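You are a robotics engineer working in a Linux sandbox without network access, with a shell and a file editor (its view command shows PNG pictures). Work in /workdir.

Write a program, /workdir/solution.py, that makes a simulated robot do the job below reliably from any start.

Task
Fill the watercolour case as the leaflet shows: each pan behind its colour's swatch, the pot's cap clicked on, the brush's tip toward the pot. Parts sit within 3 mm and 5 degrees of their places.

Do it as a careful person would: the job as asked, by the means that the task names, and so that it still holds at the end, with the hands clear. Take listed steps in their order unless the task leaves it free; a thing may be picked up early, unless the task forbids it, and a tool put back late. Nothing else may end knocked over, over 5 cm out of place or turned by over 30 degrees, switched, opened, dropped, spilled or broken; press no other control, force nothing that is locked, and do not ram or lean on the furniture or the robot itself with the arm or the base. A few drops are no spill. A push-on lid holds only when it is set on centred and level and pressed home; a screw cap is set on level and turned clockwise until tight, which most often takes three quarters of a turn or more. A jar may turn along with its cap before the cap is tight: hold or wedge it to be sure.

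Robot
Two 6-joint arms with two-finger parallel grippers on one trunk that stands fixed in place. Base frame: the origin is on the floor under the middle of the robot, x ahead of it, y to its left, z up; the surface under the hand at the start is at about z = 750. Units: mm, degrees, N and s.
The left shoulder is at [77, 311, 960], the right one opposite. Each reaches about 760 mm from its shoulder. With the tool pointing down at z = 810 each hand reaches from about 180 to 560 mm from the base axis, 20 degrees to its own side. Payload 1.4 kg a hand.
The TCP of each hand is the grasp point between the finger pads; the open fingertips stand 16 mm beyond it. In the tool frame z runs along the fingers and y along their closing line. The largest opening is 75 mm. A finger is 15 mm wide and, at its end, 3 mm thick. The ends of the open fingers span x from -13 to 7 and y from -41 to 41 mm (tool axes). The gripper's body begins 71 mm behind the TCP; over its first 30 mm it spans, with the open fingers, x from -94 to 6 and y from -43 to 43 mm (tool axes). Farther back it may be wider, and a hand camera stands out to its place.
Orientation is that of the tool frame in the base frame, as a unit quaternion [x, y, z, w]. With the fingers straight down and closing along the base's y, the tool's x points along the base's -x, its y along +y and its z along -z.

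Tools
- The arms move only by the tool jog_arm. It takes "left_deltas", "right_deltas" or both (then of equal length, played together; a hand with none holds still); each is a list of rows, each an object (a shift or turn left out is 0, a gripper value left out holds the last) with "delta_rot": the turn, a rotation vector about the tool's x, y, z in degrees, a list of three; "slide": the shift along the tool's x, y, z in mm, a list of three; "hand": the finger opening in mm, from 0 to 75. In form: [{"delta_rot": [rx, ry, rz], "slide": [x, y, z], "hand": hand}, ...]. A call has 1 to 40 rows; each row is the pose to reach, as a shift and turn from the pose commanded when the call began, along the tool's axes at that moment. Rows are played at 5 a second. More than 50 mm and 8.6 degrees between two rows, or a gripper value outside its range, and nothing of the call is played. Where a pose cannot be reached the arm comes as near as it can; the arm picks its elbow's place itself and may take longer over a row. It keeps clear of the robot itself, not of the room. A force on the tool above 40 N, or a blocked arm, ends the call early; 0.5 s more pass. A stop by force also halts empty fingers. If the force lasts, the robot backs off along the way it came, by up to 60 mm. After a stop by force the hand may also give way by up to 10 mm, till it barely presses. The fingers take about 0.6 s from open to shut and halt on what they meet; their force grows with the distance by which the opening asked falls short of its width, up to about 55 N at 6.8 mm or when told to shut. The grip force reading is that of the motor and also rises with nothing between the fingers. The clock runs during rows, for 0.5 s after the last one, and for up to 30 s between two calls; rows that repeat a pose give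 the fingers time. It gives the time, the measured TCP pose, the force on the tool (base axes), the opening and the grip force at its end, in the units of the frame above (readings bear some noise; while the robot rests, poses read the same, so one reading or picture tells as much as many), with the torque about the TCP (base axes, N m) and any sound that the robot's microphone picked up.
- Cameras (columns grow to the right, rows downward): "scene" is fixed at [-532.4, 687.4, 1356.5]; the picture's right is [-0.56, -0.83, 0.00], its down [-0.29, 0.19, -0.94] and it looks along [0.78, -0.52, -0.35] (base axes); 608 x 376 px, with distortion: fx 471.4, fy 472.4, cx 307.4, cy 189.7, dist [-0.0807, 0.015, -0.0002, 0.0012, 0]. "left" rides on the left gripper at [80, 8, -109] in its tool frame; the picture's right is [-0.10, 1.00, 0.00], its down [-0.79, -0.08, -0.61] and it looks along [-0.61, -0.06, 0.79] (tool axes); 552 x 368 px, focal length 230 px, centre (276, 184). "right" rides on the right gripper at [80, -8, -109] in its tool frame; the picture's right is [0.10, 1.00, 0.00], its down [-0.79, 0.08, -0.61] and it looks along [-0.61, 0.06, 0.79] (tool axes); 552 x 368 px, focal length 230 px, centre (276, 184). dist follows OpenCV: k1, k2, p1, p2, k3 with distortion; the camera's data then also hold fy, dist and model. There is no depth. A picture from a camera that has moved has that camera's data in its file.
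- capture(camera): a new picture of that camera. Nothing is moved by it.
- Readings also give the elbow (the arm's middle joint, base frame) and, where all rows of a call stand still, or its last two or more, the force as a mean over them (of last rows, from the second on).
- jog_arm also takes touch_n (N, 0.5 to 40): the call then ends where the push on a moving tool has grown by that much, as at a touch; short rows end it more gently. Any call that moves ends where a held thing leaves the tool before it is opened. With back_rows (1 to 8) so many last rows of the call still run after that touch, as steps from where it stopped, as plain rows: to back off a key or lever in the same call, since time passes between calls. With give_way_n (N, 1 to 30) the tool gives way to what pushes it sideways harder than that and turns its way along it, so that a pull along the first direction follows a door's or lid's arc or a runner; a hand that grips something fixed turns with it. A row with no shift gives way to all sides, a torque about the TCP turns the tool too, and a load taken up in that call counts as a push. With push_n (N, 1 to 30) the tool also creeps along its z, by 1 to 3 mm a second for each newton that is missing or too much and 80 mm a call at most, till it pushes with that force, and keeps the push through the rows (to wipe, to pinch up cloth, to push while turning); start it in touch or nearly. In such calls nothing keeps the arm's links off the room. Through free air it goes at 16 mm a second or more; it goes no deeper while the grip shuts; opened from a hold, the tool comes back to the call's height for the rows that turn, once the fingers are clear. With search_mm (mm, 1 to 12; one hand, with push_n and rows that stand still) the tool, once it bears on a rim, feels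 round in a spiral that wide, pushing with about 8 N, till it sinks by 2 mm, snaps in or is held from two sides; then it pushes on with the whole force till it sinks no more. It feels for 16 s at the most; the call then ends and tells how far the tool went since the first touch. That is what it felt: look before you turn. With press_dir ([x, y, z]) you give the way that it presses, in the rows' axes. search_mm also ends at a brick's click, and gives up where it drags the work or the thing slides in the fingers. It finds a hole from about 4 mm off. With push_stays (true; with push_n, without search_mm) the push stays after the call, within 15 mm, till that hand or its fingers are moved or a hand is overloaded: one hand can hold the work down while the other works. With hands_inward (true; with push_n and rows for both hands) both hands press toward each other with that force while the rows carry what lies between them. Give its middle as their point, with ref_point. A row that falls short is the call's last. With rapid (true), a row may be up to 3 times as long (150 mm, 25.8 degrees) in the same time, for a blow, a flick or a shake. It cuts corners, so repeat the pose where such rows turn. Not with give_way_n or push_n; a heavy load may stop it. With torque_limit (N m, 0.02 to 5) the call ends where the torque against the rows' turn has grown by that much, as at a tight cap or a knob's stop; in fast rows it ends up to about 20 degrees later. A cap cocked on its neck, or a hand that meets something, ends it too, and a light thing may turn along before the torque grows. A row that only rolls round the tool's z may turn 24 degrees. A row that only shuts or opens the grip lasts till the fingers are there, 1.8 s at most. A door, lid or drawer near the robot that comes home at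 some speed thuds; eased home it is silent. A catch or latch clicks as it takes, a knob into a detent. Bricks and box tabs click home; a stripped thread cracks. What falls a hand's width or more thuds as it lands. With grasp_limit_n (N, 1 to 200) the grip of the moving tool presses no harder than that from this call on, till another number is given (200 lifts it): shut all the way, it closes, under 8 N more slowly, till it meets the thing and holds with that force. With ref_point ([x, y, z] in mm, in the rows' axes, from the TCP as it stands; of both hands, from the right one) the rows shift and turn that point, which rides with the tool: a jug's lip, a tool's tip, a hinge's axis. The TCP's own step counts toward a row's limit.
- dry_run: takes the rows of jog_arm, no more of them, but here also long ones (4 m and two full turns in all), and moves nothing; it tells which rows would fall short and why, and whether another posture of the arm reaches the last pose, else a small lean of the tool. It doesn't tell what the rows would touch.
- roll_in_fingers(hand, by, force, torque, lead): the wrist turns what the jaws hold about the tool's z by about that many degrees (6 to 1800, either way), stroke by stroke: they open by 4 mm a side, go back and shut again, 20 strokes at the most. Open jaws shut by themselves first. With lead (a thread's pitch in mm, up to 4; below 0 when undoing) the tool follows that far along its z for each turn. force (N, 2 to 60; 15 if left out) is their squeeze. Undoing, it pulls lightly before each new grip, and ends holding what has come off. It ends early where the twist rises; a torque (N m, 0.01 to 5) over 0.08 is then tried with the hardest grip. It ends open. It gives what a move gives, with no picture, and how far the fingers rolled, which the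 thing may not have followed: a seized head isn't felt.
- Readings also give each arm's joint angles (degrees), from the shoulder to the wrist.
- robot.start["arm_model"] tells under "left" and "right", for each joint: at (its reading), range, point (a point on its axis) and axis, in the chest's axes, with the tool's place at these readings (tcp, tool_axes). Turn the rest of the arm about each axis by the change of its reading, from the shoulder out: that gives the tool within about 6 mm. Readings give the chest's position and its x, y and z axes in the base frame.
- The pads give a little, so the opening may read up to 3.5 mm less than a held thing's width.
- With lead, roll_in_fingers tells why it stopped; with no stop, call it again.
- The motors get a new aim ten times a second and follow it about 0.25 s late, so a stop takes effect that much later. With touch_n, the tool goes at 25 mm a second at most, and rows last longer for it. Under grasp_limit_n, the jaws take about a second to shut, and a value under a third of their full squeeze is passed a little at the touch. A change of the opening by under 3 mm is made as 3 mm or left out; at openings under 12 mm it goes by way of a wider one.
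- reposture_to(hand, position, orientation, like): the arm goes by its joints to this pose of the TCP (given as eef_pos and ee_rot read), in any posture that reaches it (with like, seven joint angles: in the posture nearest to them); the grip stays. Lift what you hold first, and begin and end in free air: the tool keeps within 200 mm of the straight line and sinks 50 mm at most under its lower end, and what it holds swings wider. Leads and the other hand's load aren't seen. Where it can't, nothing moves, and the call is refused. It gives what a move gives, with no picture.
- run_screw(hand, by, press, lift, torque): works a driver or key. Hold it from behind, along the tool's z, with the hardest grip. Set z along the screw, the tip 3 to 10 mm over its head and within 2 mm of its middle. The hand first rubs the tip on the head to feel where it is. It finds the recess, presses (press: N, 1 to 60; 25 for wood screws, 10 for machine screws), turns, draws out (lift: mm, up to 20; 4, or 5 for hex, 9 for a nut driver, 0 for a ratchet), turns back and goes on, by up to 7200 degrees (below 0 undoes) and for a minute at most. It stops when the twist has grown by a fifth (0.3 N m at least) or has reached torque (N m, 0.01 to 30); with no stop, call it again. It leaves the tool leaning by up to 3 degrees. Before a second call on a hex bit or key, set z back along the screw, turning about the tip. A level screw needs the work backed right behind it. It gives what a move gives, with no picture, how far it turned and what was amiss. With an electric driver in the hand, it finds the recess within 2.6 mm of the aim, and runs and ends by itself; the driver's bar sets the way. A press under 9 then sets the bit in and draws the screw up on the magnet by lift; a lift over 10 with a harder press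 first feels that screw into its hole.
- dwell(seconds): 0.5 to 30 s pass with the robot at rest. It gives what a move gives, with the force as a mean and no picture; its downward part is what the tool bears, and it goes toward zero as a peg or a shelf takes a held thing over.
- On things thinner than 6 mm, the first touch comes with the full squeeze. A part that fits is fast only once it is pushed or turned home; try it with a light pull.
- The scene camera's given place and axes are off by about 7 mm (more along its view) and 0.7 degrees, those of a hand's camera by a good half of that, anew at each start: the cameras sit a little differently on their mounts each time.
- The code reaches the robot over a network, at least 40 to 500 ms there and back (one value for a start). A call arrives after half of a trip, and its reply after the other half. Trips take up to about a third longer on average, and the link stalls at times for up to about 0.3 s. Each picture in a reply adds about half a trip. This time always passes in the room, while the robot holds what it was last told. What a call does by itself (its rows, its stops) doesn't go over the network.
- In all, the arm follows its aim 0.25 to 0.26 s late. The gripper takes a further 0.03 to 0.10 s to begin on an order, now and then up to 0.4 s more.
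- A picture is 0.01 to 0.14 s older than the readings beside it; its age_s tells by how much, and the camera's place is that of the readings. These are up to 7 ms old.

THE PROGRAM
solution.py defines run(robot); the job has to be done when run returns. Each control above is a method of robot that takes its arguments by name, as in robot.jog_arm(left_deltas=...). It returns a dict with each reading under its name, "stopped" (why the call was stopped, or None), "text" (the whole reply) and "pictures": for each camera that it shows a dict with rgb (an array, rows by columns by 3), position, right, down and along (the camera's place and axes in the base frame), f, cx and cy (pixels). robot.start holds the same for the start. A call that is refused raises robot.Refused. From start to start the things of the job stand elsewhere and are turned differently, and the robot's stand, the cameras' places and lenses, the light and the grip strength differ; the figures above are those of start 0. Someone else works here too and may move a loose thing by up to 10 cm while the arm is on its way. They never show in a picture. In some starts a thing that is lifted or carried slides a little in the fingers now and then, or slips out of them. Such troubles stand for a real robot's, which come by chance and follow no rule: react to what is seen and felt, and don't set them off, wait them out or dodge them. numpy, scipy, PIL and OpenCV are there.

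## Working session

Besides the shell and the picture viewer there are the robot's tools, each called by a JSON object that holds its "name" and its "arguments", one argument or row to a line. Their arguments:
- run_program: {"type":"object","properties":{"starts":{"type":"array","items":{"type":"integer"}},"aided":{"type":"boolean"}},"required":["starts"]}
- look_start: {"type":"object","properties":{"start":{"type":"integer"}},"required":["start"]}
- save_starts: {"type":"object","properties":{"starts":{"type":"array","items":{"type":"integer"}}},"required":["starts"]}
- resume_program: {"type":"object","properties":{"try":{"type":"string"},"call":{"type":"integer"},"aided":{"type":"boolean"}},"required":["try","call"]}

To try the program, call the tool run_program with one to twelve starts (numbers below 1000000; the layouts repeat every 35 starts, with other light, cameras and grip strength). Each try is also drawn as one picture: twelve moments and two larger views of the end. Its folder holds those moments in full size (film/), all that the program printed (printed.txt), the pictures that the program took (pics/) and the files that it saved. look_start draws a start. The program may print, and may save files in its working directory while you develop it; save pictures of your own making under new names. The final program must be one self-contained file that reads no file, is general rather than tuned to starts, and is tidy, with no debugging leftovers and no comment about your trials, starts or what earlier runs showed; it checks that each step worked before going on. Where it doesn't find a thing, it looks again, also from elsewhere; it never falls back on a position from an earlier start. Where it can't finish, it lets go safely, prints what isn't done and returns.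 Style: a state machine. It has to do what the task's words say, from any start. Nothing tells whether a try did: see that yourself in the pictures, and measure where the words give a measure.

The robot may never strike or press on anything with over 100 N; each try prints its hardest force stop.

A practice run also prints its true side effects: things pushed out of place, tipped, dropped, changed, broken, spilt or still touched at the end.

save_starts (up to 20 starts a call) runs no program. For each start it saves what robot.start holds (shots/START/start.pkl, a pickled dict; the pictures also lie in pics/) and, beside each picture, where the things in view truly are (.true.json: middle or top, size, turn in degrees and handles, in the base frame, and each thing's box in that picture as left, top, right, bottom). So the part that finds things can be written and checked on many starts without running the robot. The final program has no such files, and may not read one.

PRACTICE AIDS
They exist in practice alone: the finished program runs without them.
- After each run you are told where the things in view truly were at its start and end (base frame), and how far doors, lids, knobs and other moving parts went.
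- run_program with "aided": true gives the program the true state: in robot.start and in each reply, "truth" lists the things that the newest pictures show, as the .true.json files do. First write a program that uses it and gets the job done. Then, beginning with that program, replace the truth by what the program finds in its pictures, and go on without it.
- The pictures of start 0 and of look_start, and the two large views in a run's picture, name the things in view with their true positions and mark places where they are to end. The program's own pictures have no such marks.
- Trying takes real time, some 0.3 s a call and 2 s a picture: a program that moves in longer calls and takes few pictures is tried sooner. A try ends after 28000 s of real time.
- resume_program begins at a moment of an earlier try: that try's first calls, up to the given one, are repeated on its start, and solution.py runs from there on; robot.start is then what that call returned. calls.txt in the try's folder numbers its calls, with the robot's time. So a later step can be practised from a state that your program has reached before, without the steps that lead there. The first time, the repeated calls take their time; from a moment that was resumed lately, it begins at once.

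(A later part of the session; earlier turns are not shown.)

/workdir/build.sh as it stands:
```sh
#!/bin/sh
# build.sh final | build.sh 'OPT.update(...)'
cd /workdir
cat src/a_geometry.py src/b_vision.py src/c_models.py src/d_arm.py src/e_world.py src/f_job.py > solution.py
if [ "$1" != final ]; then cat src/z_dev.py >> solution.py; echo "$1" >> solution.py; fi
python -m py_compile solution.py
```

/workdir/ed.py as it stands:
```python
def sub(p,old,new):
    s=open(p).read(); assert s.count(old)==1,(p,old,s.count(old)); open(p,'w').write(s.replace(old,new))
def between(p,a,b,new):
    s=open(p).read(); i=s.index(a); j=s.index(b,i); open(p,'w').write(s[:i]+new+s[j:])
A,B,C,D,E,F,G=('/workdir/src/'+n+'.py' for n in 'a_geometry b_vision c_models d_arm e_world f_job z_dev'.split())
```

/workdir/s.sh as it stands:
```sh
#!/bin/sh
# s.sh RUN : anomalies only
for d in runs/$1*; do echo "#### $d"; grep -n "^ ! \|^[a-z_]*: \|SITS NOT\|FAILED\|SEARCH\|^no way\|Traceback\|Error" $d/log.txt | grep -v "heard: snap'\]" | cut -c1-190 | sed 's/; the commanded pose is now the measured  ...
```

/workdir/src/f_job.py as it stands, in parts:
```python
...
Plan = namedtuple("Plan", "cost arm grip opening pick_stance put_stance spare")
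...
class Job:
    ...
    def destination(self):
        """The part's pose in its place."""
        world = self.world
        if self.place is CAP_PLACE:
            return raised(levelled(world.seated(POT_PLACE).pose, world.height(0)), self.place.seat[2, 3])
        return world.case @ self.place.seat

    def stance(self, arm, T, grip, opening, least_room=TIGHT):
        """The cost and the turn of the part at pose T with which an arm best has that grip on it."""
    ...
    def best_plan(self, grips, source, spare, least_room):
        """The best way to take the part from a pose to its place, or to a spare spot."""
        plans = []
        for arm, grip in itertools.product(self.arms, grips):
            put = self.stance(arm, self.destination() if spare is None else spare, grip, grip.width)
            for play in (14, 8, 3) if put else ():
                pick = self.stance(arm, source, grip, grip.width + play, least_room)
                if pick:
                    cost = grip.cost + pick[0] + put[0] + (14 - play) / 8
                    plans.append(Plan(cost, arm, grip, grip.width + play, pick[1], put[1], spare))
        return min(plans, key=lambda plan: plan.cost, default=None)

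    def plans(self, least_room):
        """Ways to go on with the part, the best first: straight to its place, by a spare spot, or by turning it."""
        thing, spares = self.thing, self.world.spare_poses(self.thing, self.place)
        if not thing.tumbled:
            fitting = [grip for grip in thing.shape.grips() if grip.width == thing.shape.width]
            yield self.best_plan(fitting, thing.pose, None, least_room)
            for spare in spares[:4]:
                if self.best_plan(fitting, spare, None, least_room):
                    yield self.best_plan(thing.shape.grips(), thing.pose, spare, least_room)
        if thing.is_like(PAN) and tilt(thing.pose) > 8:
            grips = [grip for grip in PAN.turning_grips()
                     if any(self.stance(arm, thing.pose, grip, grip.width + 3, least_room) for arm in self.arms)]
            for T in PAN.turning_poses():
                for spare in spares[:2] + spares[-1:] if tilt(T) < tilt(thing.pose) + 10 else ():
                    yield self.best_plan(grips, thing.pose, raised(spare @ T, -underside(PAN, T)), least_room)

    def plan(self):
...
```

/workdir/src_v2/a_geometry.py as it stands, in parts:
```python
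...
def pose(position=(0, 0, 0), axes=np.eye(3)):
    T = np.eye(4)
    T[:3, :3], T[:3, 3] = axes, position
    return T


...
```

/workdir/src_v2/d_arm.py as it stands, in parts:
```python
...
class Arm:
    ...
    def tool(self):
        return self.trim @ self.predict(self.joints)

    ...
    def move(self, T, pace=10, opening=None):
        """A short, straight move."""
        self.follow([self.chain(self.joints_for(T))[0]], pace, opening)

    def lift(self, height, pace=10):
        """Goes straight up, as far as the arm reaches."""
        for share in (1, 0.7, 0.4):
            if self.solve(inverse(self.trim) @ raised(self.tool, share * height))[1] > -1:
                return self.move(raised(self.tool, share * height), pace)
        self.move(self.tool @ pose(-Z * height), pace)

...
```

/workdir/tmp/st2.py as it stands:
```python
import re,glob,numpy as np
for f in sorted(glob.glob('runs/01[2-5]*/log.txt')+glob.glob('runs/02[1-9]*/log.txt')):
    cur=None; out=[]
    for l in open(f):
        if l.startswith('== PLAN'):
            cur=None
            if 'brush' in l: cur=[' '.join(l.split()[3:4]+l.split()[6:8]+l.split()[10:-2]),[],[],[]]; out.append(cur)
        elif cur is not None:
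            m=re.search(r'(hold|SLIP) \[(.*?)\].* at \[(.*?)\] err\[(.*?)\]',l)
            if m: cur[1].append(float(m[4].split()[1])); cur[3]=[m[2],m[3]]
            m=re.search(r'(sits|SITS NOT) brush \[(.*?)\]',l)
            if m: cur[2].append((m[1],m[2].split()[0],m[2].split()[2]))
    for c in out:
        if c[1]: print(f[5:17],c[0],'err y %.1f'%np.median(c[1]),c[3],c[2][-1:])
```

View /workdir/tmp/a.png

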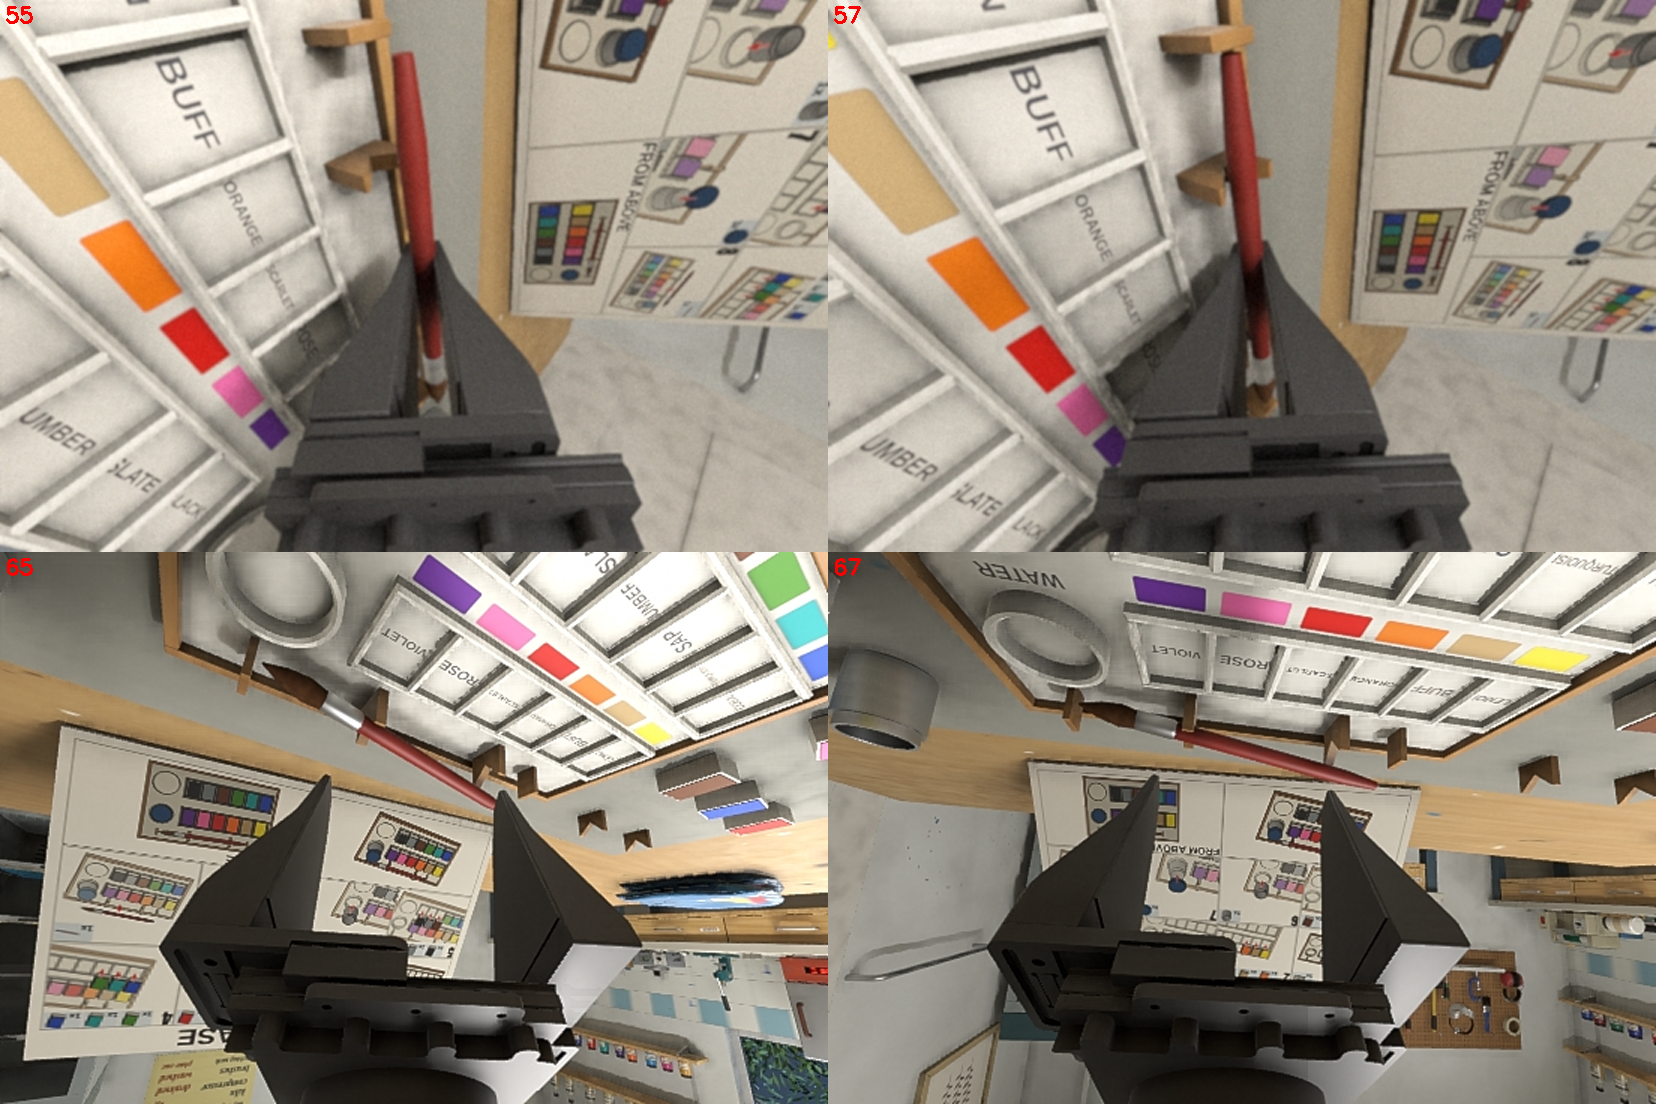

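```bash
cd /workdir && python - <<'E'
from ed import *
sub(D,'''        """Goes straight up, as far as the arm reaches."""
''','''        """Goes straight up, as far as the arm reaches. An open finger that lies under a part draws back first."""
        if not self.gripping and abs(self.tool[2, 1]) > 0.2:
            self.move(self.tool @ pose(-Z * 14), pace)
''')
between(F,'        plans = []\n        for arm, grip in','    def plans(','''        plans = []
        for grip, arm in itertools.product(sorted(grips, key=lambda grip: grip.cost), self.arms):
            if any(plan.cost < grip.cost for plan in plans):
                break
            put = self.stance(arm, self.destination() if spare is None else spare, grip, grip.width)
            for play in (14, 8, 3) if put else ():
                pick = self.stance(arm, source, grip, grip.width + play, least_room)
                if pick:
                    cost = grip.cost + pick[0] + put[0] + (14 - play) / 8
                    plans.append(Plan(cost, arm, grip, grip.width + play, pick[1], put[1], spare))
        return min(plans, key=lambda plan: plan.cost, default=None)

''')
E
./build.sh pass
```

```text
(no output)
```

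{"name": "run_program", "arguments": {
  "starts": [106,112,130,138,141,144],
  "aided": true
}}

```text
start 106: the program ran to its end; ended at 1096 s after 543 calls; force stops 0; side effects: none; picture: runs/024_start106/film.png
truly, at the start (base frame, mm): yellow paint pan middle [570.0, -195.0, 769.0], turned -93.0 degrees; beige paint pan middle [490.0, 262.0, 769.0], turned -89.0 degrees; orange paint pan middle [493.0, -348.0, 769.0], turned 13.0 degrees; red paint pan middle [570.0, 329.0, 769.0], turned -83.0 degrees; pink paint pan middle [490.0, 195.0, 769.0], turned -100.0 degrees; purple paint pan middle [570.0, -262.0, 769.0], turned -82.0 degrees; blue paint pan middle [570.0, 262.0, 769.0], turned -94.0 degrees; teal paint pan middle [570.0, -329.0, 769.0], turned -92.0 degrees; green paint pan middle [490.0, -195.0, 769.0], turned -88.0 degrees; brown paint pan middle [570.0, 195.0, 769.0], turned -84.0 degrees; grey paint pan middle [490.0, -262.0, 769.0], turned -98.0 degrees; black paint pan middle [490.0, 329.0, 769.0], turned -99.0 degrees; water pot middle [660.0, -215.0, 782.0], turned -90.0 degrees; mop brush middle [670.0, 257.0, 778.0], turned 54.0 degrees; pot cap middle [660.0, -300.0, 767.0], turned -90.0 degrees; blue t-shirt middle [442.0, 791.0, 760.0], its own corners (two of the hem, then the upper outer ends) [[242.0, 942.0, 752.0], [265.0, 630.0, 752.0], [555.0, 579.0, 754.0], [539.0, 964.0, 751.0]], the middle of its top edge [550.0, 791.0, 752.0], 56% lying open
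truly, at the end (base frame, mm): yellow paint pan middle [594.0, 113.0, 777.0], turned -90.0 degrees; beige paint pan middle [594.0, 81.0, 777.0], turned -90.0 degrees; orange paint pan middle [595.0, 49.0, 777.0], turned -90.0 degrees; red paint pan middle [594.0, 17.0, 777.0], turned -90.0 degrees; pink paint pan middle [595.0, -15.0, 777.0], turned -90.0 degrees; purple paint pan middle [594.0, -47.0, 777.0], turned -90.0 degrees; blue paint pan middle [525.0, 113.0, 777.0], turned -90.0 degrees; teal paint pan middle [525.0, 81.0, 777.0], turned -90.0 degrees; green paint pan middle [524.0, 49.0, 777.0], turned -90.0 degrees; brown paint pan middle [524.0, 17.0, 777.0], turned -90.0 degrees; grey paint pan middle [525.0, -15.0, 777.0], turned -90.0 degrees; black paint pan middle [524.0, -47.0, 777.0], turned -90.0 degrees; water pot middle [597.0, -101.0, 790.0], turned -99.0 degrees; mop brush middle [640.0, -7.0, 786.0], turned 0.0 degrees; pot cap middle [597.0, -101.0, 811.0], turned -59.0 degrees
The case is filled.
calls 543 pics 217 cpu 117 troubles 0

start 112: the program ran to its end; ended at 973 s after 484 calls; force stops 0; side effects: none; picture: runs/024_start112/film.png
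truly, at the start (base frame, mm): yellow paint pan middle [520.0, -245.0, 769.0], turned -93.0 degrees; beige paint pan middle [440.0, 212.0, 769.0], turned -89.0 degrees; orange paint pan middle [440.0, -379.0, 769.0], turned -87.0 degrees; red paint pan middle [510.0, 286.0, 769.0], turned -51.0 degrees; pink paint pan middle [423.0, 136.0, 769.0], turned 69.0 degrees; purple paint pan middle [520.0, -312.0, 769.0], turned -82.0 degrees; blue paint pan middle [520.0, 212.0, 769.0], turned -94.0 degrees; teal paint pan middle [500.0, -396.0, 769.0], turned 92.0 degrees; green paint pan middle [440.0, -245.0, 769.0], turned -88.0 degrees; brown paint pan middle [520.0, 145.0, 769.0], turned -84.0 degrees; grey paint pan middle [440.0, -312.0, 769.0], turned -98.0 degrees; black paint pan middle [440.0, 279.0, 769.0], turned -99.0 degrees; water pot middle [610.0, -265.0, 782.0], turned -90.0 degrees; mop brush middle [620.0, 207.0, 778.0], turned 54.0 degrees; pot cap middle [610.0, -350.0, 767.0], turned -90.0 degrees; blue t-shirt middle [392.0, 741.0, 760.0], its own corners (two of the hem, then the upper outer ends) [[192.0, 892.0, 752.0], [215.0, 580.0, 752.0], [504.0, 529.0, 754.0], [489.0, 914.0, 751.0]], the middle of its top edge [500.0, 742.0, 752.0], 56% lying open
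truly, at the end (base frame, mm): yellow paint pan middle [545.0, 64.0, 777.0], turned -90.0 degrees; beige paint pan middle [545.0, 32.0, 777.0], turned -90.0 degrees; orange paint pan middle [545.0, 0.0, 777.0], turned -90.0 degrees; red paint pan middle [545.0, -32.0, 777.0], turned -90.0 degrees; pink paint pan middle [545.0, -64.0, 777.0], turned 90.0 degrees; purple paint pan middle [545.0, -97.0, 777.0], turned -90.0 degrees; blue paint pan middle [475.0, 64.0, 777.0], turned -90.0 degrees; teal paint pan middle [475.0, 32.0, 777.0], turned 90.0 degrees; green paint pan middle [475.0, 0.0, 777.0], turned -90.0 degrees; brown paint pan middle [475.0, -32.0, 777.0], turned -90.0 degrees; grey paint pan middle [475.0, -64.0, 777.0], turned -90.0 degrees; black paint pan middle [475.0, -97.0, 777.0], turned -90.0 degrees; water pot middle [547.0, -151.0, 790.0], turned -89.0 degrees; mop brush middle [590.0, -58.0, 786.0], turned 0.0 degrees; pot cap middle [547.0, -151.0, 811.0], turned -69.0 degrees; blue t-shirt middle [392.0, 741.0, 760.0], its own corners (two of the hem, then the upper outer ends) [[192.0, 892.0, 752.0], [215.0, 580.0, 752.0], [504.0, 529.0, 754.0], [489.0, 914.0, 751.0]], the middle of its top edge [500.0, 742.0, 752.0], 56% lying open
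The case is filled.
calls 484 pics 195 cpu 105 troubles 0

start 130: the program ran to its end; ended at 934 s after 572 calls; force stops 0; side effects: none; picture: runs/024_start130/film.png
truly, at the start (base frame, mm): yellow paint pan middle [570.0, -195.0, 769.0], turned -93.0 degrees; beige paint pan middle [490.0, 262.0, 769.0], turned -89.0 degrees; orange paint pan middle [490.0, -329.0, 769.0], turned -87.0 degrees; red paint pan middle [570.0, 329.0, 769.0], turned -83.0 degrees; pink paint pan middle [490.0, 195.0, 769.0], turned -100.0 degrees; purple paint pan middle [555.0, -247.0, 769.0], turned -155.0 degrees; blue paint pan middle [570.0, 262.0, 769.0], turned -94.0 degrees; teal paint pan middle [570.0, -329.0, 769.0], turned -92.0 degrees; green paint pan middle [490.0, -195.0, 769.0], turned -88.0 degrees; brown paint pan middle [570.0, 195.0, 769.0], turned -84.0 degrees; grey paint pan middle [490.0, -262.0, 769.0], turned -98.0 degrees; black paint pan middle [490.0, 329.0, 769.0], turned -99.0 degrees; water pot middle [673.0, -198.0, 782.0], turned 135.0 degrees; mop brush middle [670.0, 257.0, 778.0], turned 55.0 degrees; pot cap middle [660.0, -300.0, 767.0], turned -90.0 degrees; blue t-shirt middle [442.0, 791.0, 760.0], its own corners (two of the hem, then the upper outer ends) [[242.0, 942.0, 752.0], [265.0, 630.0, 752.0], [555.0, 579.0, 754.0], [539.0, 964.0, 751.0]], the middle of its top edge [550.0, 791.0, 752.0], 56% lying open
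truly, at the end (base frame, mm): yellow paint pan middle [595.0, 113.0, 777.0], turned -90.0 degrees; beige paint pan middle [595.0, 81.0, 777.0], turned -90.0 degrees; orange paint pan middle [595.0, 49.0, 777.0], turned -90.0 degrees; red paint pan middle [595.0, 17.0, 777.0], turned -90.0 degrees; pink paint pan middle [595.0, -15.0, 777.0], turned -90.0 degrees; purple paint pan middle [594.0, -47.0, 777.0], turned -90.0 degrees; blue paint pan middle [524.0, 114.0, 777.0], turned -90.0 degrees; teal paint pan middle [525.0, 82.0, 777.0], turned -90.0 degrees; green paint pan middle [525.0, 50.0, 777.0], turned -90.0 degrees; brown paint pan middle [525.0, 18.0, 777.0], turned -90.0 degrees; grey paint pan middle [525.0, -14.0, 777.0], turned -90.0 degrees; black paint pan middle [524.0, -46.0, 777.0], turned -90.0 degrees; water pot middle [597.0, -101.0, 790.0], turned -132.0 degrees; mop brush middle [640.0, -8.0, 786.0], turned 0.0 degrees; pot cap middle [597.0, -101.0, 811.0], turned -91.0 degrees
The case is filled.
calls 572 pics 227 cpu 127 troubles 0

start 138: the program ran to its end; ended at 805 s after 506 calls; force stops 0; side effects: none; picture: runs/024_start138/film.png
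truly, at the start (base frame, mm): yellow paint pan middle [520.0, -345.0, 769.0], turned -93.0 degrees; beige paint pan middle [440.0, 112.0, 769.0], turned -89.0 degrees; orange paint pan middle [421.0, -474.0, 769.0], turned -19.0 degrees; red paint pan middle [515.0, 198.0, 769.0], turned -16.0 degrees; pink paint pan middle [432.0, 28.0, 769.0], turned 137.0 degrees; purple paint pan middle [520.0, -412.0, 769.0], turned -82.0 degrees; blue paint pan middle [520.0, 112.0, 769.0], turned -94.0 degrees; teal paint pan middle [521.0, -487.0, 769.0], turned 72.0 degrees; green paint pan middle [422.0, -340.0, 769.0], turned -172.0 degrees; brown paint pan middle [512.0, 29.0, 769.0], turned 150.0 degrees; grey paint pan middle [440.0, -412.0, 769.0], turned -98.0 degrees; black paint pan middle [440.0, 179.0, 769.0], turned -99.0 degrees; water pot middle [610.0, -365.0, 782.0], turned -90.0 degrees; mop brush middle [620.0, 107.0, 778.0], turned 53.0 degrees; pot cap middle [610.0, -450.0, 767.0], turned -90.0 degrees; blue t-shirt middle [392.0, 641.0, 760.0], its own corners (two of the hem, then the upper outer ends) [[192.0, 792.0, 752.0], [215.0, 480.0, 752.0], [505.0, 429.0, 754.0], [489.0, 814.0, 751.0]], the middle of its top edge [500.0, 641.0, 752.0], 56% lying open
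truly, at the end (base frame, mm): yellow paint pan middle [544.0, -37.0, 777.0], turned -90.0 degrees; beige paint pan middle [544.0, -69.0, 777.0], turned -90.0 degrees; orange paint pan middle [544.0, -101.0, 777.0], turned -90.0 degrees; red paint pan middle [544.0, -133.0, 777.0], turned -90.0 degrees; pink paint pan middle [544.0, -165.0, 777.0], turned 90.0 degrees; purple paint pan middle [544.0, -197.0, 777.0], turned -90.0 degrees; blue paint pan middle [474.0, -37.0, 777.0], turned -90.0 degrees; teal paint pan middle [474.0, -69.0, 777.0], turned 90.0 degrees; green paint pan middle [474.0, -101.0, 777.0], turned 90.0 degrees; brown paint pan middle [474.0, -133.0, 777.0], turned 90.0 degrees; grey paint pan middle [474.0, -165.0, 777.0], turned -90.0 degrees; black paint pan middle [474.0, -197.0, 777.0], turned -90.0 degrees; water pot middle [546.0, -251.0, 790.0], turned -85.0 degrees; mop brush middle [590.0, -157.0, 786.0], turned 180.0 degrees; pot cap middle [546.0, -251.0, 811.0], turned -52.0 degrees; blue t-shirt middle [392.0, 641.0, 760.0], its own corners (two of the hem, then the upper outer ends) [[192.0, 792.0, 752.0], [215.0, 480.0, 752.0], [505.0, 429.0, 754.0], [489.0, 814.0, 751.0]], the middle of its top edge [500.0, 641.0, 752.0], 56% lying open
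The case is filled.
calls 506 pics 209 cpu 127 troubles 0

start 141: the program ran to its end; ended at 1223 s after 716 calls; force stops 0; side effects: none; picture: runs/024_start141/film.png
truly, at the start (base frame, mm): yellow paint pan middle [570.0, -195.0, 769.0], turned -93.0 degrees; beige paint pan middle [490.0, 262.0, 769.0], turned -89.0 degrees; orange paint pan middle [493.0, -348.0, 769.0], turned 13.0 degrees; red paint pan middle [570.0, 329.0, 769.0], turned -83.0 degrees; pink paint pan middle [490.0, 195.0, 769.0], turned -100.0 degrees; purple paint pan middle [570.0, -262.0, 769.0], turned -82.0 degrees; blue paint pan middle [570.0, 262.0, 769.0], turned -94.0 degrees; teal paint pan middle [570.0, -329.0, 769.0], turned -92.0 degrees; green paint pan middle [490.0, -195.0, 769.0], turned -88.0 degrees; brown paint pan middle [570.0, 195.0, 769.0], turned -84.0 degrees; grey paint pan middle [490.0, -262.0, 769.0], turned -98.0 degrees; black paint pan middle [490.0, 329.0, 769.0], turned -99.0 degrees; water pot middle [660.0, -215.0, 782.0], turned -90.0 degrees; mop brush middle [670.0, 257.0, 778.0], turned 54.0 degrees; pot cap middle [660.0, -300.0, 767.0], turned -90.0 degrees; blue t-shirt middle [442.0, 791.0, 760.0], its own corners (two of the hem, then the upper outer ends) [[242.0, 942.0, 752.0], [265.0, 630.0, 752.0], [555.0, 579.0, 754.0], [539.0, 964.0, 751.0]], the middle of its top edge [550.0, 791.0, 752.0], 56% lying open
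truly, at the end (base frame, mm): yellow paint pan middle [595.0, 113.0, 777.0], turned -90.0 degrees; beige paint pan middle [594.0, 81.0, 777.0], turned -90.0 degrees; orange paint pan middle [594.0, 49.0, 777.0], turned -90.0 degrees; red paint pan middle [594.0, 17.0, 777.0], turned -90.0 degrees; pink paint pan middle [594.0, -15.0, 777.0], turned -90.0 degrees; purple paint pan middle [594.0, -48.0, 777.0], turned -90.0 degrees; blue paint pan middle [524.0, 113.0, 777.0], turned -90.0 degrees; teal paint pan middle [524.0, 81.0, 777.0], turned -90.0 degrees; green paint pan middle [524.0, 49.0, 777.0], turned -90.0 degrees; brown paint pan middle [524.0, 17.0, 777.0], turned -90.0 degrees; grey paint pan middle [524.0, -15.0, 777.0], turned -90.0 degrees; black paint pan middle [524.0, -47.0, 777.0], turned -90.0 degrees; water pot middle [621.0, -194.0, 781.0], turned -6.0 degrees; mop brush middle [640.0, -10.0, 786.0], turned 0.0 degrees; pot cap middle [660.0, -300.0, 767.0], turned -90.0 degrees; sliding lid middle [387.0, -257.0, 586.0], turned -90.0 degrees
Not done: water pot, pot cap
calls 716 pics 302 cpu 167 troubles 0

start 144: the program ran to its end; ended at 726 s after 476 calls; force stops 0; side effects: none; picture: runs/024_start144/film.png
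truly, at the start (base frame, mm): yellow paint pan middle [506.0, -145.0, 769.0], turned -3.0 degrees; beige paint pan middle [440.0, 312.0, 769.0], turned -89.0 degrees; orange paint pan middle [440.0, -279.0, 769.0], turned -87.0 degrees; red paint pan middle [520.0, 379.0, 769.0], turned -83.0 degrees; pink paint pan middle [440.0, 245.0, 769.0], turned -100.0 degrees; purple paint pan middle [520.0, -212.0, 769.0], turned -82.0 degrees; blue paint pan middle [520.0, 312.0, 769.0], turned -94.0 degrees; teal paint pan middle [520.0, -279.0, 769.0], turned -92.0 degrees; green paint pan middle [453.0, -129.0, 769.0], turned 76.0 degrees; brown paint pan middle [520.0, 245.0, 769.0], turned -84.0 degrees; grey paint pan middle [440.0, -212.0, 769.0], turned -98.0 degrees; black paint pan middle [440.0, 379.0, 769.0], turned -99.0 degrees; water pot middle [610.0, -165.0, 782.0], turned -90.0 degrees; mop brush middle [620.0, 307.0, 778.0], turned 54.0 degrees; pot cap middle [610.0, -250.0, 767.0], turned -90.0 degrees; watercolour case middle [520.0, 50.0, 775.0], turned -90.0 degrees
truly, at the end (base frame, mm): yellow paint pan middle [544.0, 163.0, 777.0], turned -90.0 degrees; beige paint pan middle [544.0, 130.0, 777.0], turned -90.0 degrees; orange paint pan middle [545.0, 99.0, 777.0], turned -90.0 degrees; red paint pan middle [545.0, 67.0, 777.0], turned -90.0 degrees; pink paint pan middle [545.0, 35.0, 777.0], turned -90.0 degrees; purple paint pan middle [544.0, 2.0, 777.0], turned -90.0 degrees; blue paint pan middle [474.0, 163.0, 777.0], turned -90.0 degrees; teal paint pan middle [475.0, 131.0, 777.0], turned -90.0 degrees; green paint pan middle [475.0, 99.0, 777.0], turned 90.0 degrees; brown paint pan middle [474.0, 67.0, 777.0], turned -90.0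 degrees; grey paint pan middle [474.0, 35.0, 777.0], turned -90.0 degrees; black paint pan middle [474.0, 3.0, 777.0], turned -90.0 degrees; water pot middle [546.0, -51.0, 790.0], turned -114.0 degrees; mop brush middle [590.0, 42.0, 786.0], turned 0.0 degrees; pot cap middle [546.0, -51.0, 811.0], turned -54.0 degrees
The case is filled.
calls 476 pics 192 cpu 107 troubles 0
```

```bash
cd /workdir && ./s.sh 024; python tmp/st2.py | grep ^024; awk '/PLAN water pot/{p=1} p' runs/024_start141/log.txt | cut -c1-185 | head -50
```

```text
#### runs/024_start106
44:   #60 none q0.42 s0.14 RELOC FAILED [-161.5 9.7 -18.7 -2.5] t1 q0.19/0.13 fz-15.6 miss [-1.8 -0.1 43.2] err[64.3 -54.3 -0.1]
#### runs/024_start112
102: ! #158 t=310.9 ['stopped in row 6 (left hand): the held thing left the tool']
103:pick: stopped in row 6 (left hand): the held thing left the tool
105:== SEARCH pink pan #160 t 314.6
107: ! searched pink pan [-99 186 -9 0 0 161] true ([422.0, 136.0, 769.0], 71.0, 0) err[-0.6 0.1 0.0]
136: ! #212 t=419.4 ['stopped in row 7 (right hand): the held thing left the tool']
137:put: stopped in row 7 (right hand): the held thing left the tool
139:== SEARCH purple pan #214 t 423.1
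141: ! searched purple pan [15 -198 -9 0 0 26] true ([535.0, -248.0, 769.0], -64.0, 0) err[0.1 -0.4 0.0]
#### runs/024_start130
162: ! #270 t=427.7 ['stopped in row 9 (right hand): the held thing left the tool']
163:put: stopped in row 9 (right hand): the held thing left the tool
165:== SEARCH teal pan #272 t 430.7
167: ! searched teal pan [24 -219 -9 0 0 18] true ([594.0, -219.0, 769.0], -72.0, 0) err[0.1 0.3 0.0]
264:put: the part does not go in
267:   #453 none q0.74 s0.12 RELOC FAILED [-148.1 -10.9 -7.5 0.2] t29 q0.26/0.17 fz-4.9 err[-11.6 -0.9 3.9] TILT18
268:== SEARCH water pot #453 t 695.4
271: ! searched water pot [-140 -10 -12 -26 -4 167] true ([423.0, -10.0, 776.0], 122.0, 18) err[0.0 -0.5 1.1] TILT18
280:put: out of reach
284:put: out of reach
#### runs/024_start138
68:   #96 none q0.54 s0.03 RELOC FAILED [-99.9 -325.0 -8.0 70.5] t0 q0.96/0.77 fz-7.1 miss [1.2 0.4 16.3] err[-43.9 31.0 0.6]
69:pick: the part has gone
71:== SEARCH orange pan #97 t 153.7
73: ! searched orange pan [-56 -356 -9 0 0 72] true ([464.0, -506.0, 769.0], -18.0, 0) err[0.2 -0.2 0.0]
284:   #471 A1.2 q0.94 s0.54 SITS NOT brush [-3.1 -0.5 3.6 0.0 1.7 -0.6] q0.91/0.61 seated 0.61 askew 0.48 err[-0.5 -0.4 1.6] TILT93
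285:   #473 A1.3 q0.89 s0.32 SITS NOT brush [-3.4 -0.2 2.8 0.0 2.7 -0.3] q0.93/0.66 seated 0.66 askew 0.24 err[-0.2 -0.1 0.8] TILT93
#### runs/024_start141
41: ! #50 t=83.9 ['stopped in row 6 (right hand): the held thing left the tool']
42:pick: stopped in row 6 (right hand): the held thing left the tool
44:== SEARCH yellow pan #52 t 86.7
46: ! searched yellow pan [-1 -197 -9 0 0 4] true ([569.0, -197.0, 769.0], -87.0, 0) err[-0.1 0.3 0.0]
282: ! #490 t=697.7 ['stopped in row 8 (right hand): the held thing left the tool']
283:put: stopped in row 8 (right hand): the held thing left the tool
287:   #494 A0.9 q0.98 s0.22 RELOC FAILED [-3.5 -149.5 -8.6 155.6] t0 q0.25/0.12 fz-10.6 miss [2.0 -1.2 45.1] err[-54.5 44.5 0.5] TILT90
288:== SEARCH water pot #494 t 710.5
313: ! searched water pot None true ([621.0, -194.0, 781.0], -6.0, 90) None
314:== SEARCH water pot #543 t 822.2
339: ! searched water pot None true ([621.0, -194.0, 781.0], -6.0, 90) None
340:== SEARCH water pot #593 t 939.6
365: ! searched water pot None true ([621.0, -194.0, 781.0], -6.0, 90) None
366:== SEARCH water pot #643 t 1054.3
379: ! searched water pot [-5 -147 3 0 -1 158] true ([621.0, -194.0, 781.0], -6.0, 90) err[-56.1 46.9 11.6] TILT90
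382:   #670 A1.7 q0.98 s0.24 RELOC FAILED [-5.0 -146.9 2.5 158.4] t1 q0.74/0.57 fz6.0 miss [1.7 -5.3 48.9] err[-56.1 46.9 11.6] TILT90
#### runs/024_start144
71:   #105 A1.3 q0.88 s0.21 RELOC FAILED [-80.3 -329.4 -8.6 3.1] t0 q0.23/0.14 fz-8.7 miss [-0.6 -1.4 46.9] err[-29.3 -6.4 0.0]
024_start106 left pitch 4 -19.0 24.0 48.0 err y -0.7 ['-4.5 -0.9 -0.4', '0.9 -2.2 1.0 -0.4 -0.8 0.2'] [('sits', '-2.3', '0.0')]
024_start112 left pitch 4 -19.0 24.0 48.0 err y -0.8 ['-0.9 0.1 -0.1', '1.2 -0.3 3.6 -0.2 -0.1 0.3'] [('sits', '-0.5', '0.0')]
024_start130 left pitch 4 -19.0 32.0 48.0 err y -0.6 ['0.2 0.4 -0.2', '0.7 -0.1 2.2 -0.6 -0.1 0.3'] [('sits', '-0.6', '0.0')]
024_start138 right pitch 30 2.0 40.0 7.999999999999998 err y -2.7 ['0.9 -1.4 -1.0', '-0.8 0.4 4.2 1.5 -0.2 0.5'] [('SITS NOT', '-3.4', '2.8')]
024_start138 right pitch 4 -19.0 7.999999999999998 7.999999999999998 err y -0.9 ['-0.1 0.3 0.0', '0.4 0.5 1.3 -0.2 -0.2 0.0'] [('sits', '-1.8', '0.0')]
024_start141 left pitch 4 -19.0 24.0 48.0 err y 0.3 ['1.0 -0.8 0.6', '0.4 -1.2 2.0 0.7 -0.1 0.5'] [('sits', '0.5', '0.0')]
024_start144 left pitch 4 -19.0 16.0 24.0 err y 0.2 ['-1.2 0.8 0.2', '0.7 0.4 2.2 -0.2 -0.2 0.1'] [('sits', '-0.2', '0.1')]
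== PLAN water pot right cost 4.8 pitch 34 open 54  cpu 3.5
== PICK water pot #473 t 666.8
   #478 none q0.99 s0.08 reloc [90.7 -215.6 -9.7 64.2] t0 q0.96/0.79 fz-10.0 miss [-1.1 -6.6 48.4] err[0.8 -0.6 -1.6]
   #480 none q0.86 s0.03 reloc [91.6 -217.9 -9.2 64.2] t0 q0.94/0.72 fz-9.2 miss [-0.3 -3.7 15.1] err[1.6 -2.9 -1.1]
   #482 none q0.88 s0.04 reloc [90.6 -218.4 -8.6 64.2] t0 q0.88/0.71 fz-8.6 miss [0.4 0.1 -2.0] err[0.4 -3.3 -0.5]
   #484 none q0.93 s0.04 reloc [90.8 -217.9 -8.1 64.2] t0 q0.97/0.76 fz-8.2 miss [-3.2 0.8 -2.5] err[0.8 -2.8 0.0]
   #486 none q0.93 s0.04 reloc [90.7 -218.0 -8.8 64.2] t0 q0.93/0.77 fz-8.8 miss [1.8 0.7 0.2] err[0.7 -3.0 -0.7]
   #488 none q0.90 s0.04 hold [0.7 -0.8 -0.3] q0.97/0.76 w 39.1 err[0.6 -2.1 -0.7]
== PUT water pot #489 t 694.9
 ! #490 t=697.7 ['stopped in row 8 (right hand): the held thing left the tool; the commanded pose is now the measured one']
put: stopped in row 8 (right hand): the held thing left the tool; the commanded pose is now the measured one
== RECOVER water pot #490 t 697.7
== PLAN water pot right cost 3.9 pitch 29 open 54  cpu 5.4
== PICK water pot #492 t 701.5
   #494 A0.9 q0.98 s0.22 RELOC FAILED [-3.5 -149.5 -8.6 155.6] t0 q0.25/0.12 fz-10.6 miss [2.0 -1.2 45.1] err[-54.5 44.5 0.5] TILT90
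== SEARCH water pot #494 t 710.5
   #496 A1.8 q0.88 s0.75
   #498 A1.3 q0.94 s0.38
   #500 A1.4 q0.87 s0.64
   #502 A0.8 q0.92 s0.49
   #504 A2.2 q0.77 s0.62
   #506 A0.4 q0.92 s0.38
   #508 A1.4 q0.90 s0.40
   #510 A1.6 q0.90 s0.58
   #512 A1.5 q0.88 s0.65
   #514 A0.6 q0.95 s0.57
   #516 none q0.41 s0.30
   #518 none q0.91 s0.08
   #520 A0.6 q0.92 s0.67
   #522 A1.8 q0.95 s0.72
   #524 none q0.70 s0.09
   #526 A1.7 q0.91 s0.27
   #529 A2.1 q0.86 s0.71
   #531 A1.5 q0.82 s0.46
   #533 A0.4 q0.81 s0.50
   #535 A1.4 q0.95 s0.65
   #537 A2.0 q0.84 s0.68
   #539 none q0.68 s0.06
   #541 A1.4 q0.82 s0.44
   #543 A1.8 q0.78 s0.54
 ! searched water pot None true ([621.0, -194.0, 781.0], -6.0, 90) None
== SEARCH water pot #543 t 822.2
   #546 A1.0 q0.87 s0.65
   #548 A0.7 q0.93 s0.48
   #550 A2.0 q0.84 s0.51
   #552 A0.6 q0.93 s0.69
   #554 A2.0 q0.84 s0.65
   #556 A0.2 q0.96 s0.22
   #558 A1.2 q0.84 s0.40
   #560 A1.2 q0.90 s0.64
```

View /workdir/runs/024_start141/film.png

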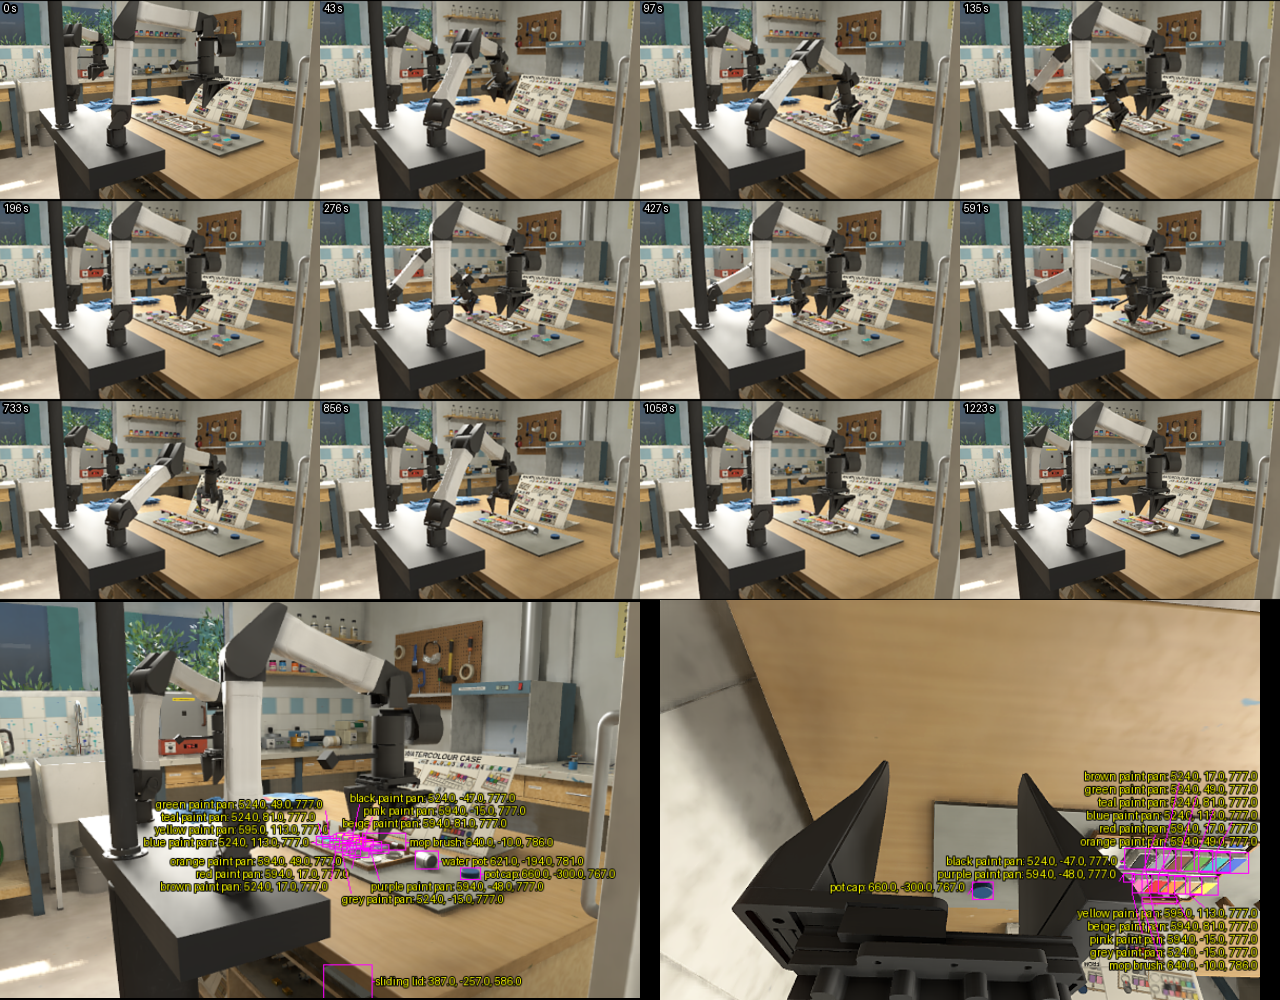

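```bash
cd /workdir && awk '/PLAN water pot/{p=1} p' runs/024_start130/log.txt | cut -c1-185 | head -64; sed -n 38,50p runs/024_start106/log.txt | cut -c1-185
```

```text
== PLAN water pot right cost 5.3 pitch 40 open 54  cpu 4.3
== PICK water pot #389 t 614.0
   #394 none q0.82 s0.10 reloc [103.3 -200.4 -11.1 13.7] t1 q1.00/0.79 fz-11.7 miss [-0.8 -3.8 49.0] err[0.6 -2.4 -3.0]
   #396 none q0.81 s0.05 reloc [101.5 -201.3 -10.5 13.7] t1 q0.88/0.65 fz-10.8 miss [2.6 -0.6 14.6] err[-1.2 -3.3 -2.4]
   #398 none q0.81 s0.05 reloc [93.6 -204.8 -8.9 13.7] t1 q0.78/0.61 fz-10.8 miss [5.5 -1.2 -6.7] err[-9.0 -6.6 -0.8]
   #400 none q0.80 s0.05 reloc [94.8 -203.9 -8.2 13.6] t1 q0.76/0.61 fz-8.1 miss [-2.0 -0.2 -3.6] err[-7.8 -5.6 -0.1]
   #402 none q0.81 s0.05 reloc [94.6 -204.0 -8.1 13.6] t1 q0.75/0.60 fz-8.0 miss [-1.7 0.1 -1.2] err[-8.1 -5.7 0.0]
   #404 none q0.74 s0.05 hold [0.1 1.0 -0.5] q0.68/0.53 w 38.8 err[-8.8 -4.3 -0.7]
== PUT water pot #405 t 643.9
   #407 A2.0 q0.90 s0.32 hold [0.3 0.8 -0.3] q0.60/0.47 at [-1.6 3.2 28.0 0.0 -0.1 0.7] err[-9.0 0.0 2.1]
   #409 A1.6 q0.82 s0.25 SLIP [0.3 0.8 -0.1] q0.75/0.57 at [1.3 -3.8 13.7 -0.4 -0.2 0.1] err[-8.1 -1.9 1.8]
   #411 A1.6 q0.81 s0.25 hold [0.0 0.6 0.5] q0.65/0.52 at [2.7 -2.1 15.1 -0.2 -0.9 0.1] err[-7.9 -1.2 1.2] TILT2
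   #413 A0.8 q0.83 s0.26 hold [0.5 0.7 0.1] q0.69/0.55 at [0.7 -0.6 13.2 -0.3 -0.2 0.2] err[-7.6 -1.6 1.3] TILT2
   #415 A0.1 q0.81 s0.26 hold [0.5 0.7 0.0] q0.69/0.55 at [0.7 -0.5 13.0 -0.3 0.0 0.3] err[-7.6 -1.6 1.1] TILT2
   #417 A0.3 q0.84 s0.26 hold [0.7 0.8 -0.4] q0.74/0.58 at [-0.4 0.0 11.8 -0.3 0.3 0.3] err[-7.5 -2.1 0.9] TILT2
   #419 A1.5 q0.87 s0.24 hold [1.2 0.9 -1.8] q0.76/0.57 at [7.0 2.0 10.8 0.0 -0.8 -0.2] err[-7.6 -2.1 0.9] TILT2
   #421 A1.4 q0.86 s0.22 SLIP [-2.8 3.8 8.3] q0.50/0.46 at [14.8 3.4 8.2 1.3 -12.7 -0.4] err[-6.3 -1.2 -2.3]
   #423 A0.6 q0.89 s0.33 SLIP [-2.8 -0.6 7.5] q0.72/0.56 at [0.1 0.9 13.2 -0.6 1.0 -0.6] err[-8.8 -2.1 3.2]
   #425 A0.6 q0.89 s0.33 hold [-2.3 -0.2 6.6] q0.71/0.60 at [-0.8 0.8 12.8 -0.4 0.9 -0.7] err[-9.7 -2.3 2.9]
   #427 A0.3 q0.89 s0.33 hold [-2.3 -0.3 6.7] q0.67/0.57 at [-1.5 0.5 13.0 -0.5 0.9 -0.4] err[-9.5 -2.5 3.1]
   #429 A2.4 q0.90 s0.33 hold [-2.7 -1.1 7.0] q0.72/0.61 at [-0.4 0.3 12.5 -0.3 -0.6 0.2] err[-8.9 -2.7 2.6] TILT2
   #431 A1.5 q0.91 s0.32 SLIP [-1.5 -5.9 5.7] q0.88/0.66 at [0.9 0.7 11.8 0.0 0.1 0.2] err[-8.4 -2.5 1.9]
   #433 A0.5 q0.87 s0.31 hold [-1.3 -6.1 5.5] q0.83/0.61 at [1.1 0.6 11.8 0.0 -0.2 0.2] err[-8.3 -2.6 1.9]
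   #435 A0.1 q0.88 s0.31 hold [-1.2 -6.2 5.4] q0.78/0.61 at [1.3 0.6 11.8 0.1 -0.6 0.2] err[-8.3 -2.6 1.9] TILT2
   #437 A0.7 q0.89 s0.31 hold [-1.3 -6.2 5.5] q0.76/0.61 at [1.5 0.6 11.7 0.2 -0.9 0.2] err[-8.1 -1.6 1.8] TILT2
   #439 A0.4 q0.88 s0.31 hold [-1.3 -6.2 5.6] q0.83/0.63 at [1.6 0.5 11.6 0.2 -1.3 0.2] err[-8.2 -1.7 1.7] TILT3
   #441 A0.3 q0.88 s0.31 hold [-1.4 -6.3 5.8] q0.76/0.60 at [1.5 0.5 11.7 0.2 -1.3 0.2] err[-8.2 -1.8 1.7] TILT3
   #443 A2.2 q0.87 s0.30 hold [-1.8 -6.7 6.8] q0.85/0.64 at [1.5 0.5 11.7 0.4 -1.7 0.2] err[-8.4 -1.9 1.7] TILT3
   #445 A1.1 q0.87 s0.27 SLIP [-16.8 -14.0 28.7] q0.72/0.58 at [5.2 -1.0 9.8 0.3 -21.1 -0.1] err[-4.9 -1.3 1.4] TILT20
put: the part does not go in
== RECOVER water pot #445 t 682.4
== SET_ASIDE water pot #446 t 684.7
   #453 none q0.74 s0.12 RELOC FAILED [-148.1 -10.9 -7.5 0.2] t29 q0.26/0.17 fz-4.9 err[-11.6 -0.9 3.9] TILT18
== SEARCH water pot #453 t 695.4
   #455 A0.8 q0.80 s0.53
   #457 A1.4 q0.87 s0.59
 ! searched water pot [-140 -10 -12 -26 -4 167] true ([423.0, -10.0, 776.0], 122.0, 18) err[0.0 -0.5 1.1] TILT18
== PLAN water pot right cost 3.7 pitch 24 open 54  cpu 3.3
== PICK water pot #457 t 704.1
   #460 A1.2 q0.90 s0.31 reloc [-142.6 -7.4 -16.6 166.8] t17 q0.96/0.80 fz-16.1 miss [-2.6 -1.0 50.4] err[-2.0 2.2 -3.4] TILT18
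   #462 A2.5 q0.88 s0.28 reloc [-142.8 -8.0 -15.4 166.9] t17 q0.92/0.78 fz-15.3 miss [-2.6 -0.1 15.1] err[-2.0 1.6 -2.2] TILT18
   #464 A0.8 q0.84 s0.23 reloc [-142.9 -6.7 -16.4 167.0] t17 q0.88/0.70 fz-15.9 miss [-0.7 -0.8 0.2] err[-2.1 2.5 -3.2] TILT18
   #466 A0.5 q0.83 s0.22 hold [-0.7 -0.3 0.7] q0.88/0.67 w 39.0 err[-2.7 2.3 -3.8] TILT17
== PUT water pot #467 t 726.4
   #470 A2.0 q0.88 s0.53 SLIP [-2.2 2.8 4.4] q0.90/0.70 at [0.5 2.0 28.4 0.8 -4.0 0.4] err[2.7 0.5 -1.5] TILT2
put: out of reach
== RECOVER water pot #470 t 733.0
   #473 A2.0 q0.93 s0.64
== PUT water pot #473 t 738.0
put: out of reach
== RECOVER water pot #473 t 738.0
== SET_ASIDE water pot #474 t 740.3
   #481 A0.3 q0.78 s0.33 reloc [-155.5 -8.5 -18.7 0.4] t0 q0.92/0.71 fz-21.8 err[-0.6 -1.5 0.4]
== PLAN water pot right cost 3.8 pitch 24 open 54  cpu 4.6
== PICK water pot #481 t 750.1
   #484 A1.5 q0.95 s0.32 reloc [-154.2 -8.4 -18.9 0.4] t0 q0.96/0.78 fz-21.3 miss [-0.5 1.3 46.5] err[0.7 -1.4 0.2]
   #486 A1.7 q0.90 s0.23 reloc [-153.6 -9.1 -19.3 0.4] t0 q0.72/0.61 fz-22.6 miss [-0.4 -1.0 14.8] err[1.4 -2.0 -0.2]
   #488 A0.7 q0.87 s0.21 reloc [-152.5 -9.9 -18.8 0.4] t0 q0.65/0.57 fz-22.3 miss [0.3 0.4 -0.7] err[2.4 -2.9 0.3]
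   #490 A0.4 q0.83 s0.21 hold [0.0 -0.1 -0.7] q0.81/0.63 w 38.8 err[1.4 -2.1 -1.7]
== PUT water pot #491 t 772.0
   #494 A2.4 q0.89 s0.53 SLIP [-1.4 0.9 -0.9] q0.92/0.71 at [-0.5 3.0 28.7 0.4 0.5 0.5] err[-1.7 -0.3 0.8]
   #496 A0.9 q0.85 s0.46 hold [-2.0 1.2 -0.9] q0.83/0.73 at [-1.2 -0.6 10.1 0.0 0.4 -0.2] err[-1.3 -0.8 0.2]
   #498 A0.8 q0.86 s0.49 hold [-2.3 1.3 -0.7] q0.89/0.72 at [2.1 0.5 15.6 0.2 -0.3 -0.1] err[-1.3 -0.8 0.7]
   #500 A0.4 q0.86 s0.47 hold [-2.1 1.3 -0.8] q0.81/0.68 at [-0.7 -0.6 11.3 0.1 0.2 -0.2] err[-0.9 -0.8 0.4]
   #45 A1.4 q0.91 s0.20 reloc [-0.3 -195.0 -8.4 177.9] t0 q0.92/0.74 fz-8.1 miss [2.0 -1.1 -1.5] err[-0.3 0.0 0.2]
   #47 A0.9 q0.91 s0.21 hold [1.8 -1.7 -0.1] q0.91/0.70 w 26.3 err[-0.5 -0.1 -1.0]
== SET_ASIDE yellow pan #48 t 105.5
   #55 none q0.58 s0.21 reloc [-161.5 9.7 -18.7 -2.5] t1 q1.00/0.90 fz-18.7 err[-1.7 0.7 -0.1]
== PLAN yellow pan left cost 3.3 pitch 24 open 41  cpu 0.2
== PICK yellow pan #55 t 119.0
   #60 none q0.42 s0.14 RELOC FAILED [-161.5 9.7 -18.7 -2.5] t1 q0.19/0.13 fz-15.6 miss [-1.8 -0.1 43.2] err[64.3 -54.3 -0.1]
== PLAN yellow pan left cost 3.3 pitch 24 open 41  cpu 0.2
== PICK yellow pan #60 t 135.2
   #62 none q0.40 s0.11 reloc [-226.5 65.1 -17.5 -1.9] t1 q1.00/0.87 fz-17.2 miss [0.1 0.3 47.3] err[-0.6 1.1 1.1]
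   #64 none q0.68 s0.10 reloc [-226.2 66.8 -17.5 -1.6] t0 q1.00/0.84 fz-17.5 miss [1.1 -0.4 16.1] err[-0.1 2.7 1.1]
   #66 none q0.72 s0.09 reloc [-228.1 66.5 -16.5 -1.7] t1 q0.84/0.64 fz-16.3 miss [1.2 0.5 -1.0] err[-2.0 2.5 2.1]
   #68 none q0.71 s0.08 hold [2.2 -0.9 -1.0] q0.84/0.62 w 26.3 err[-2.0 1.6 2.4]
```

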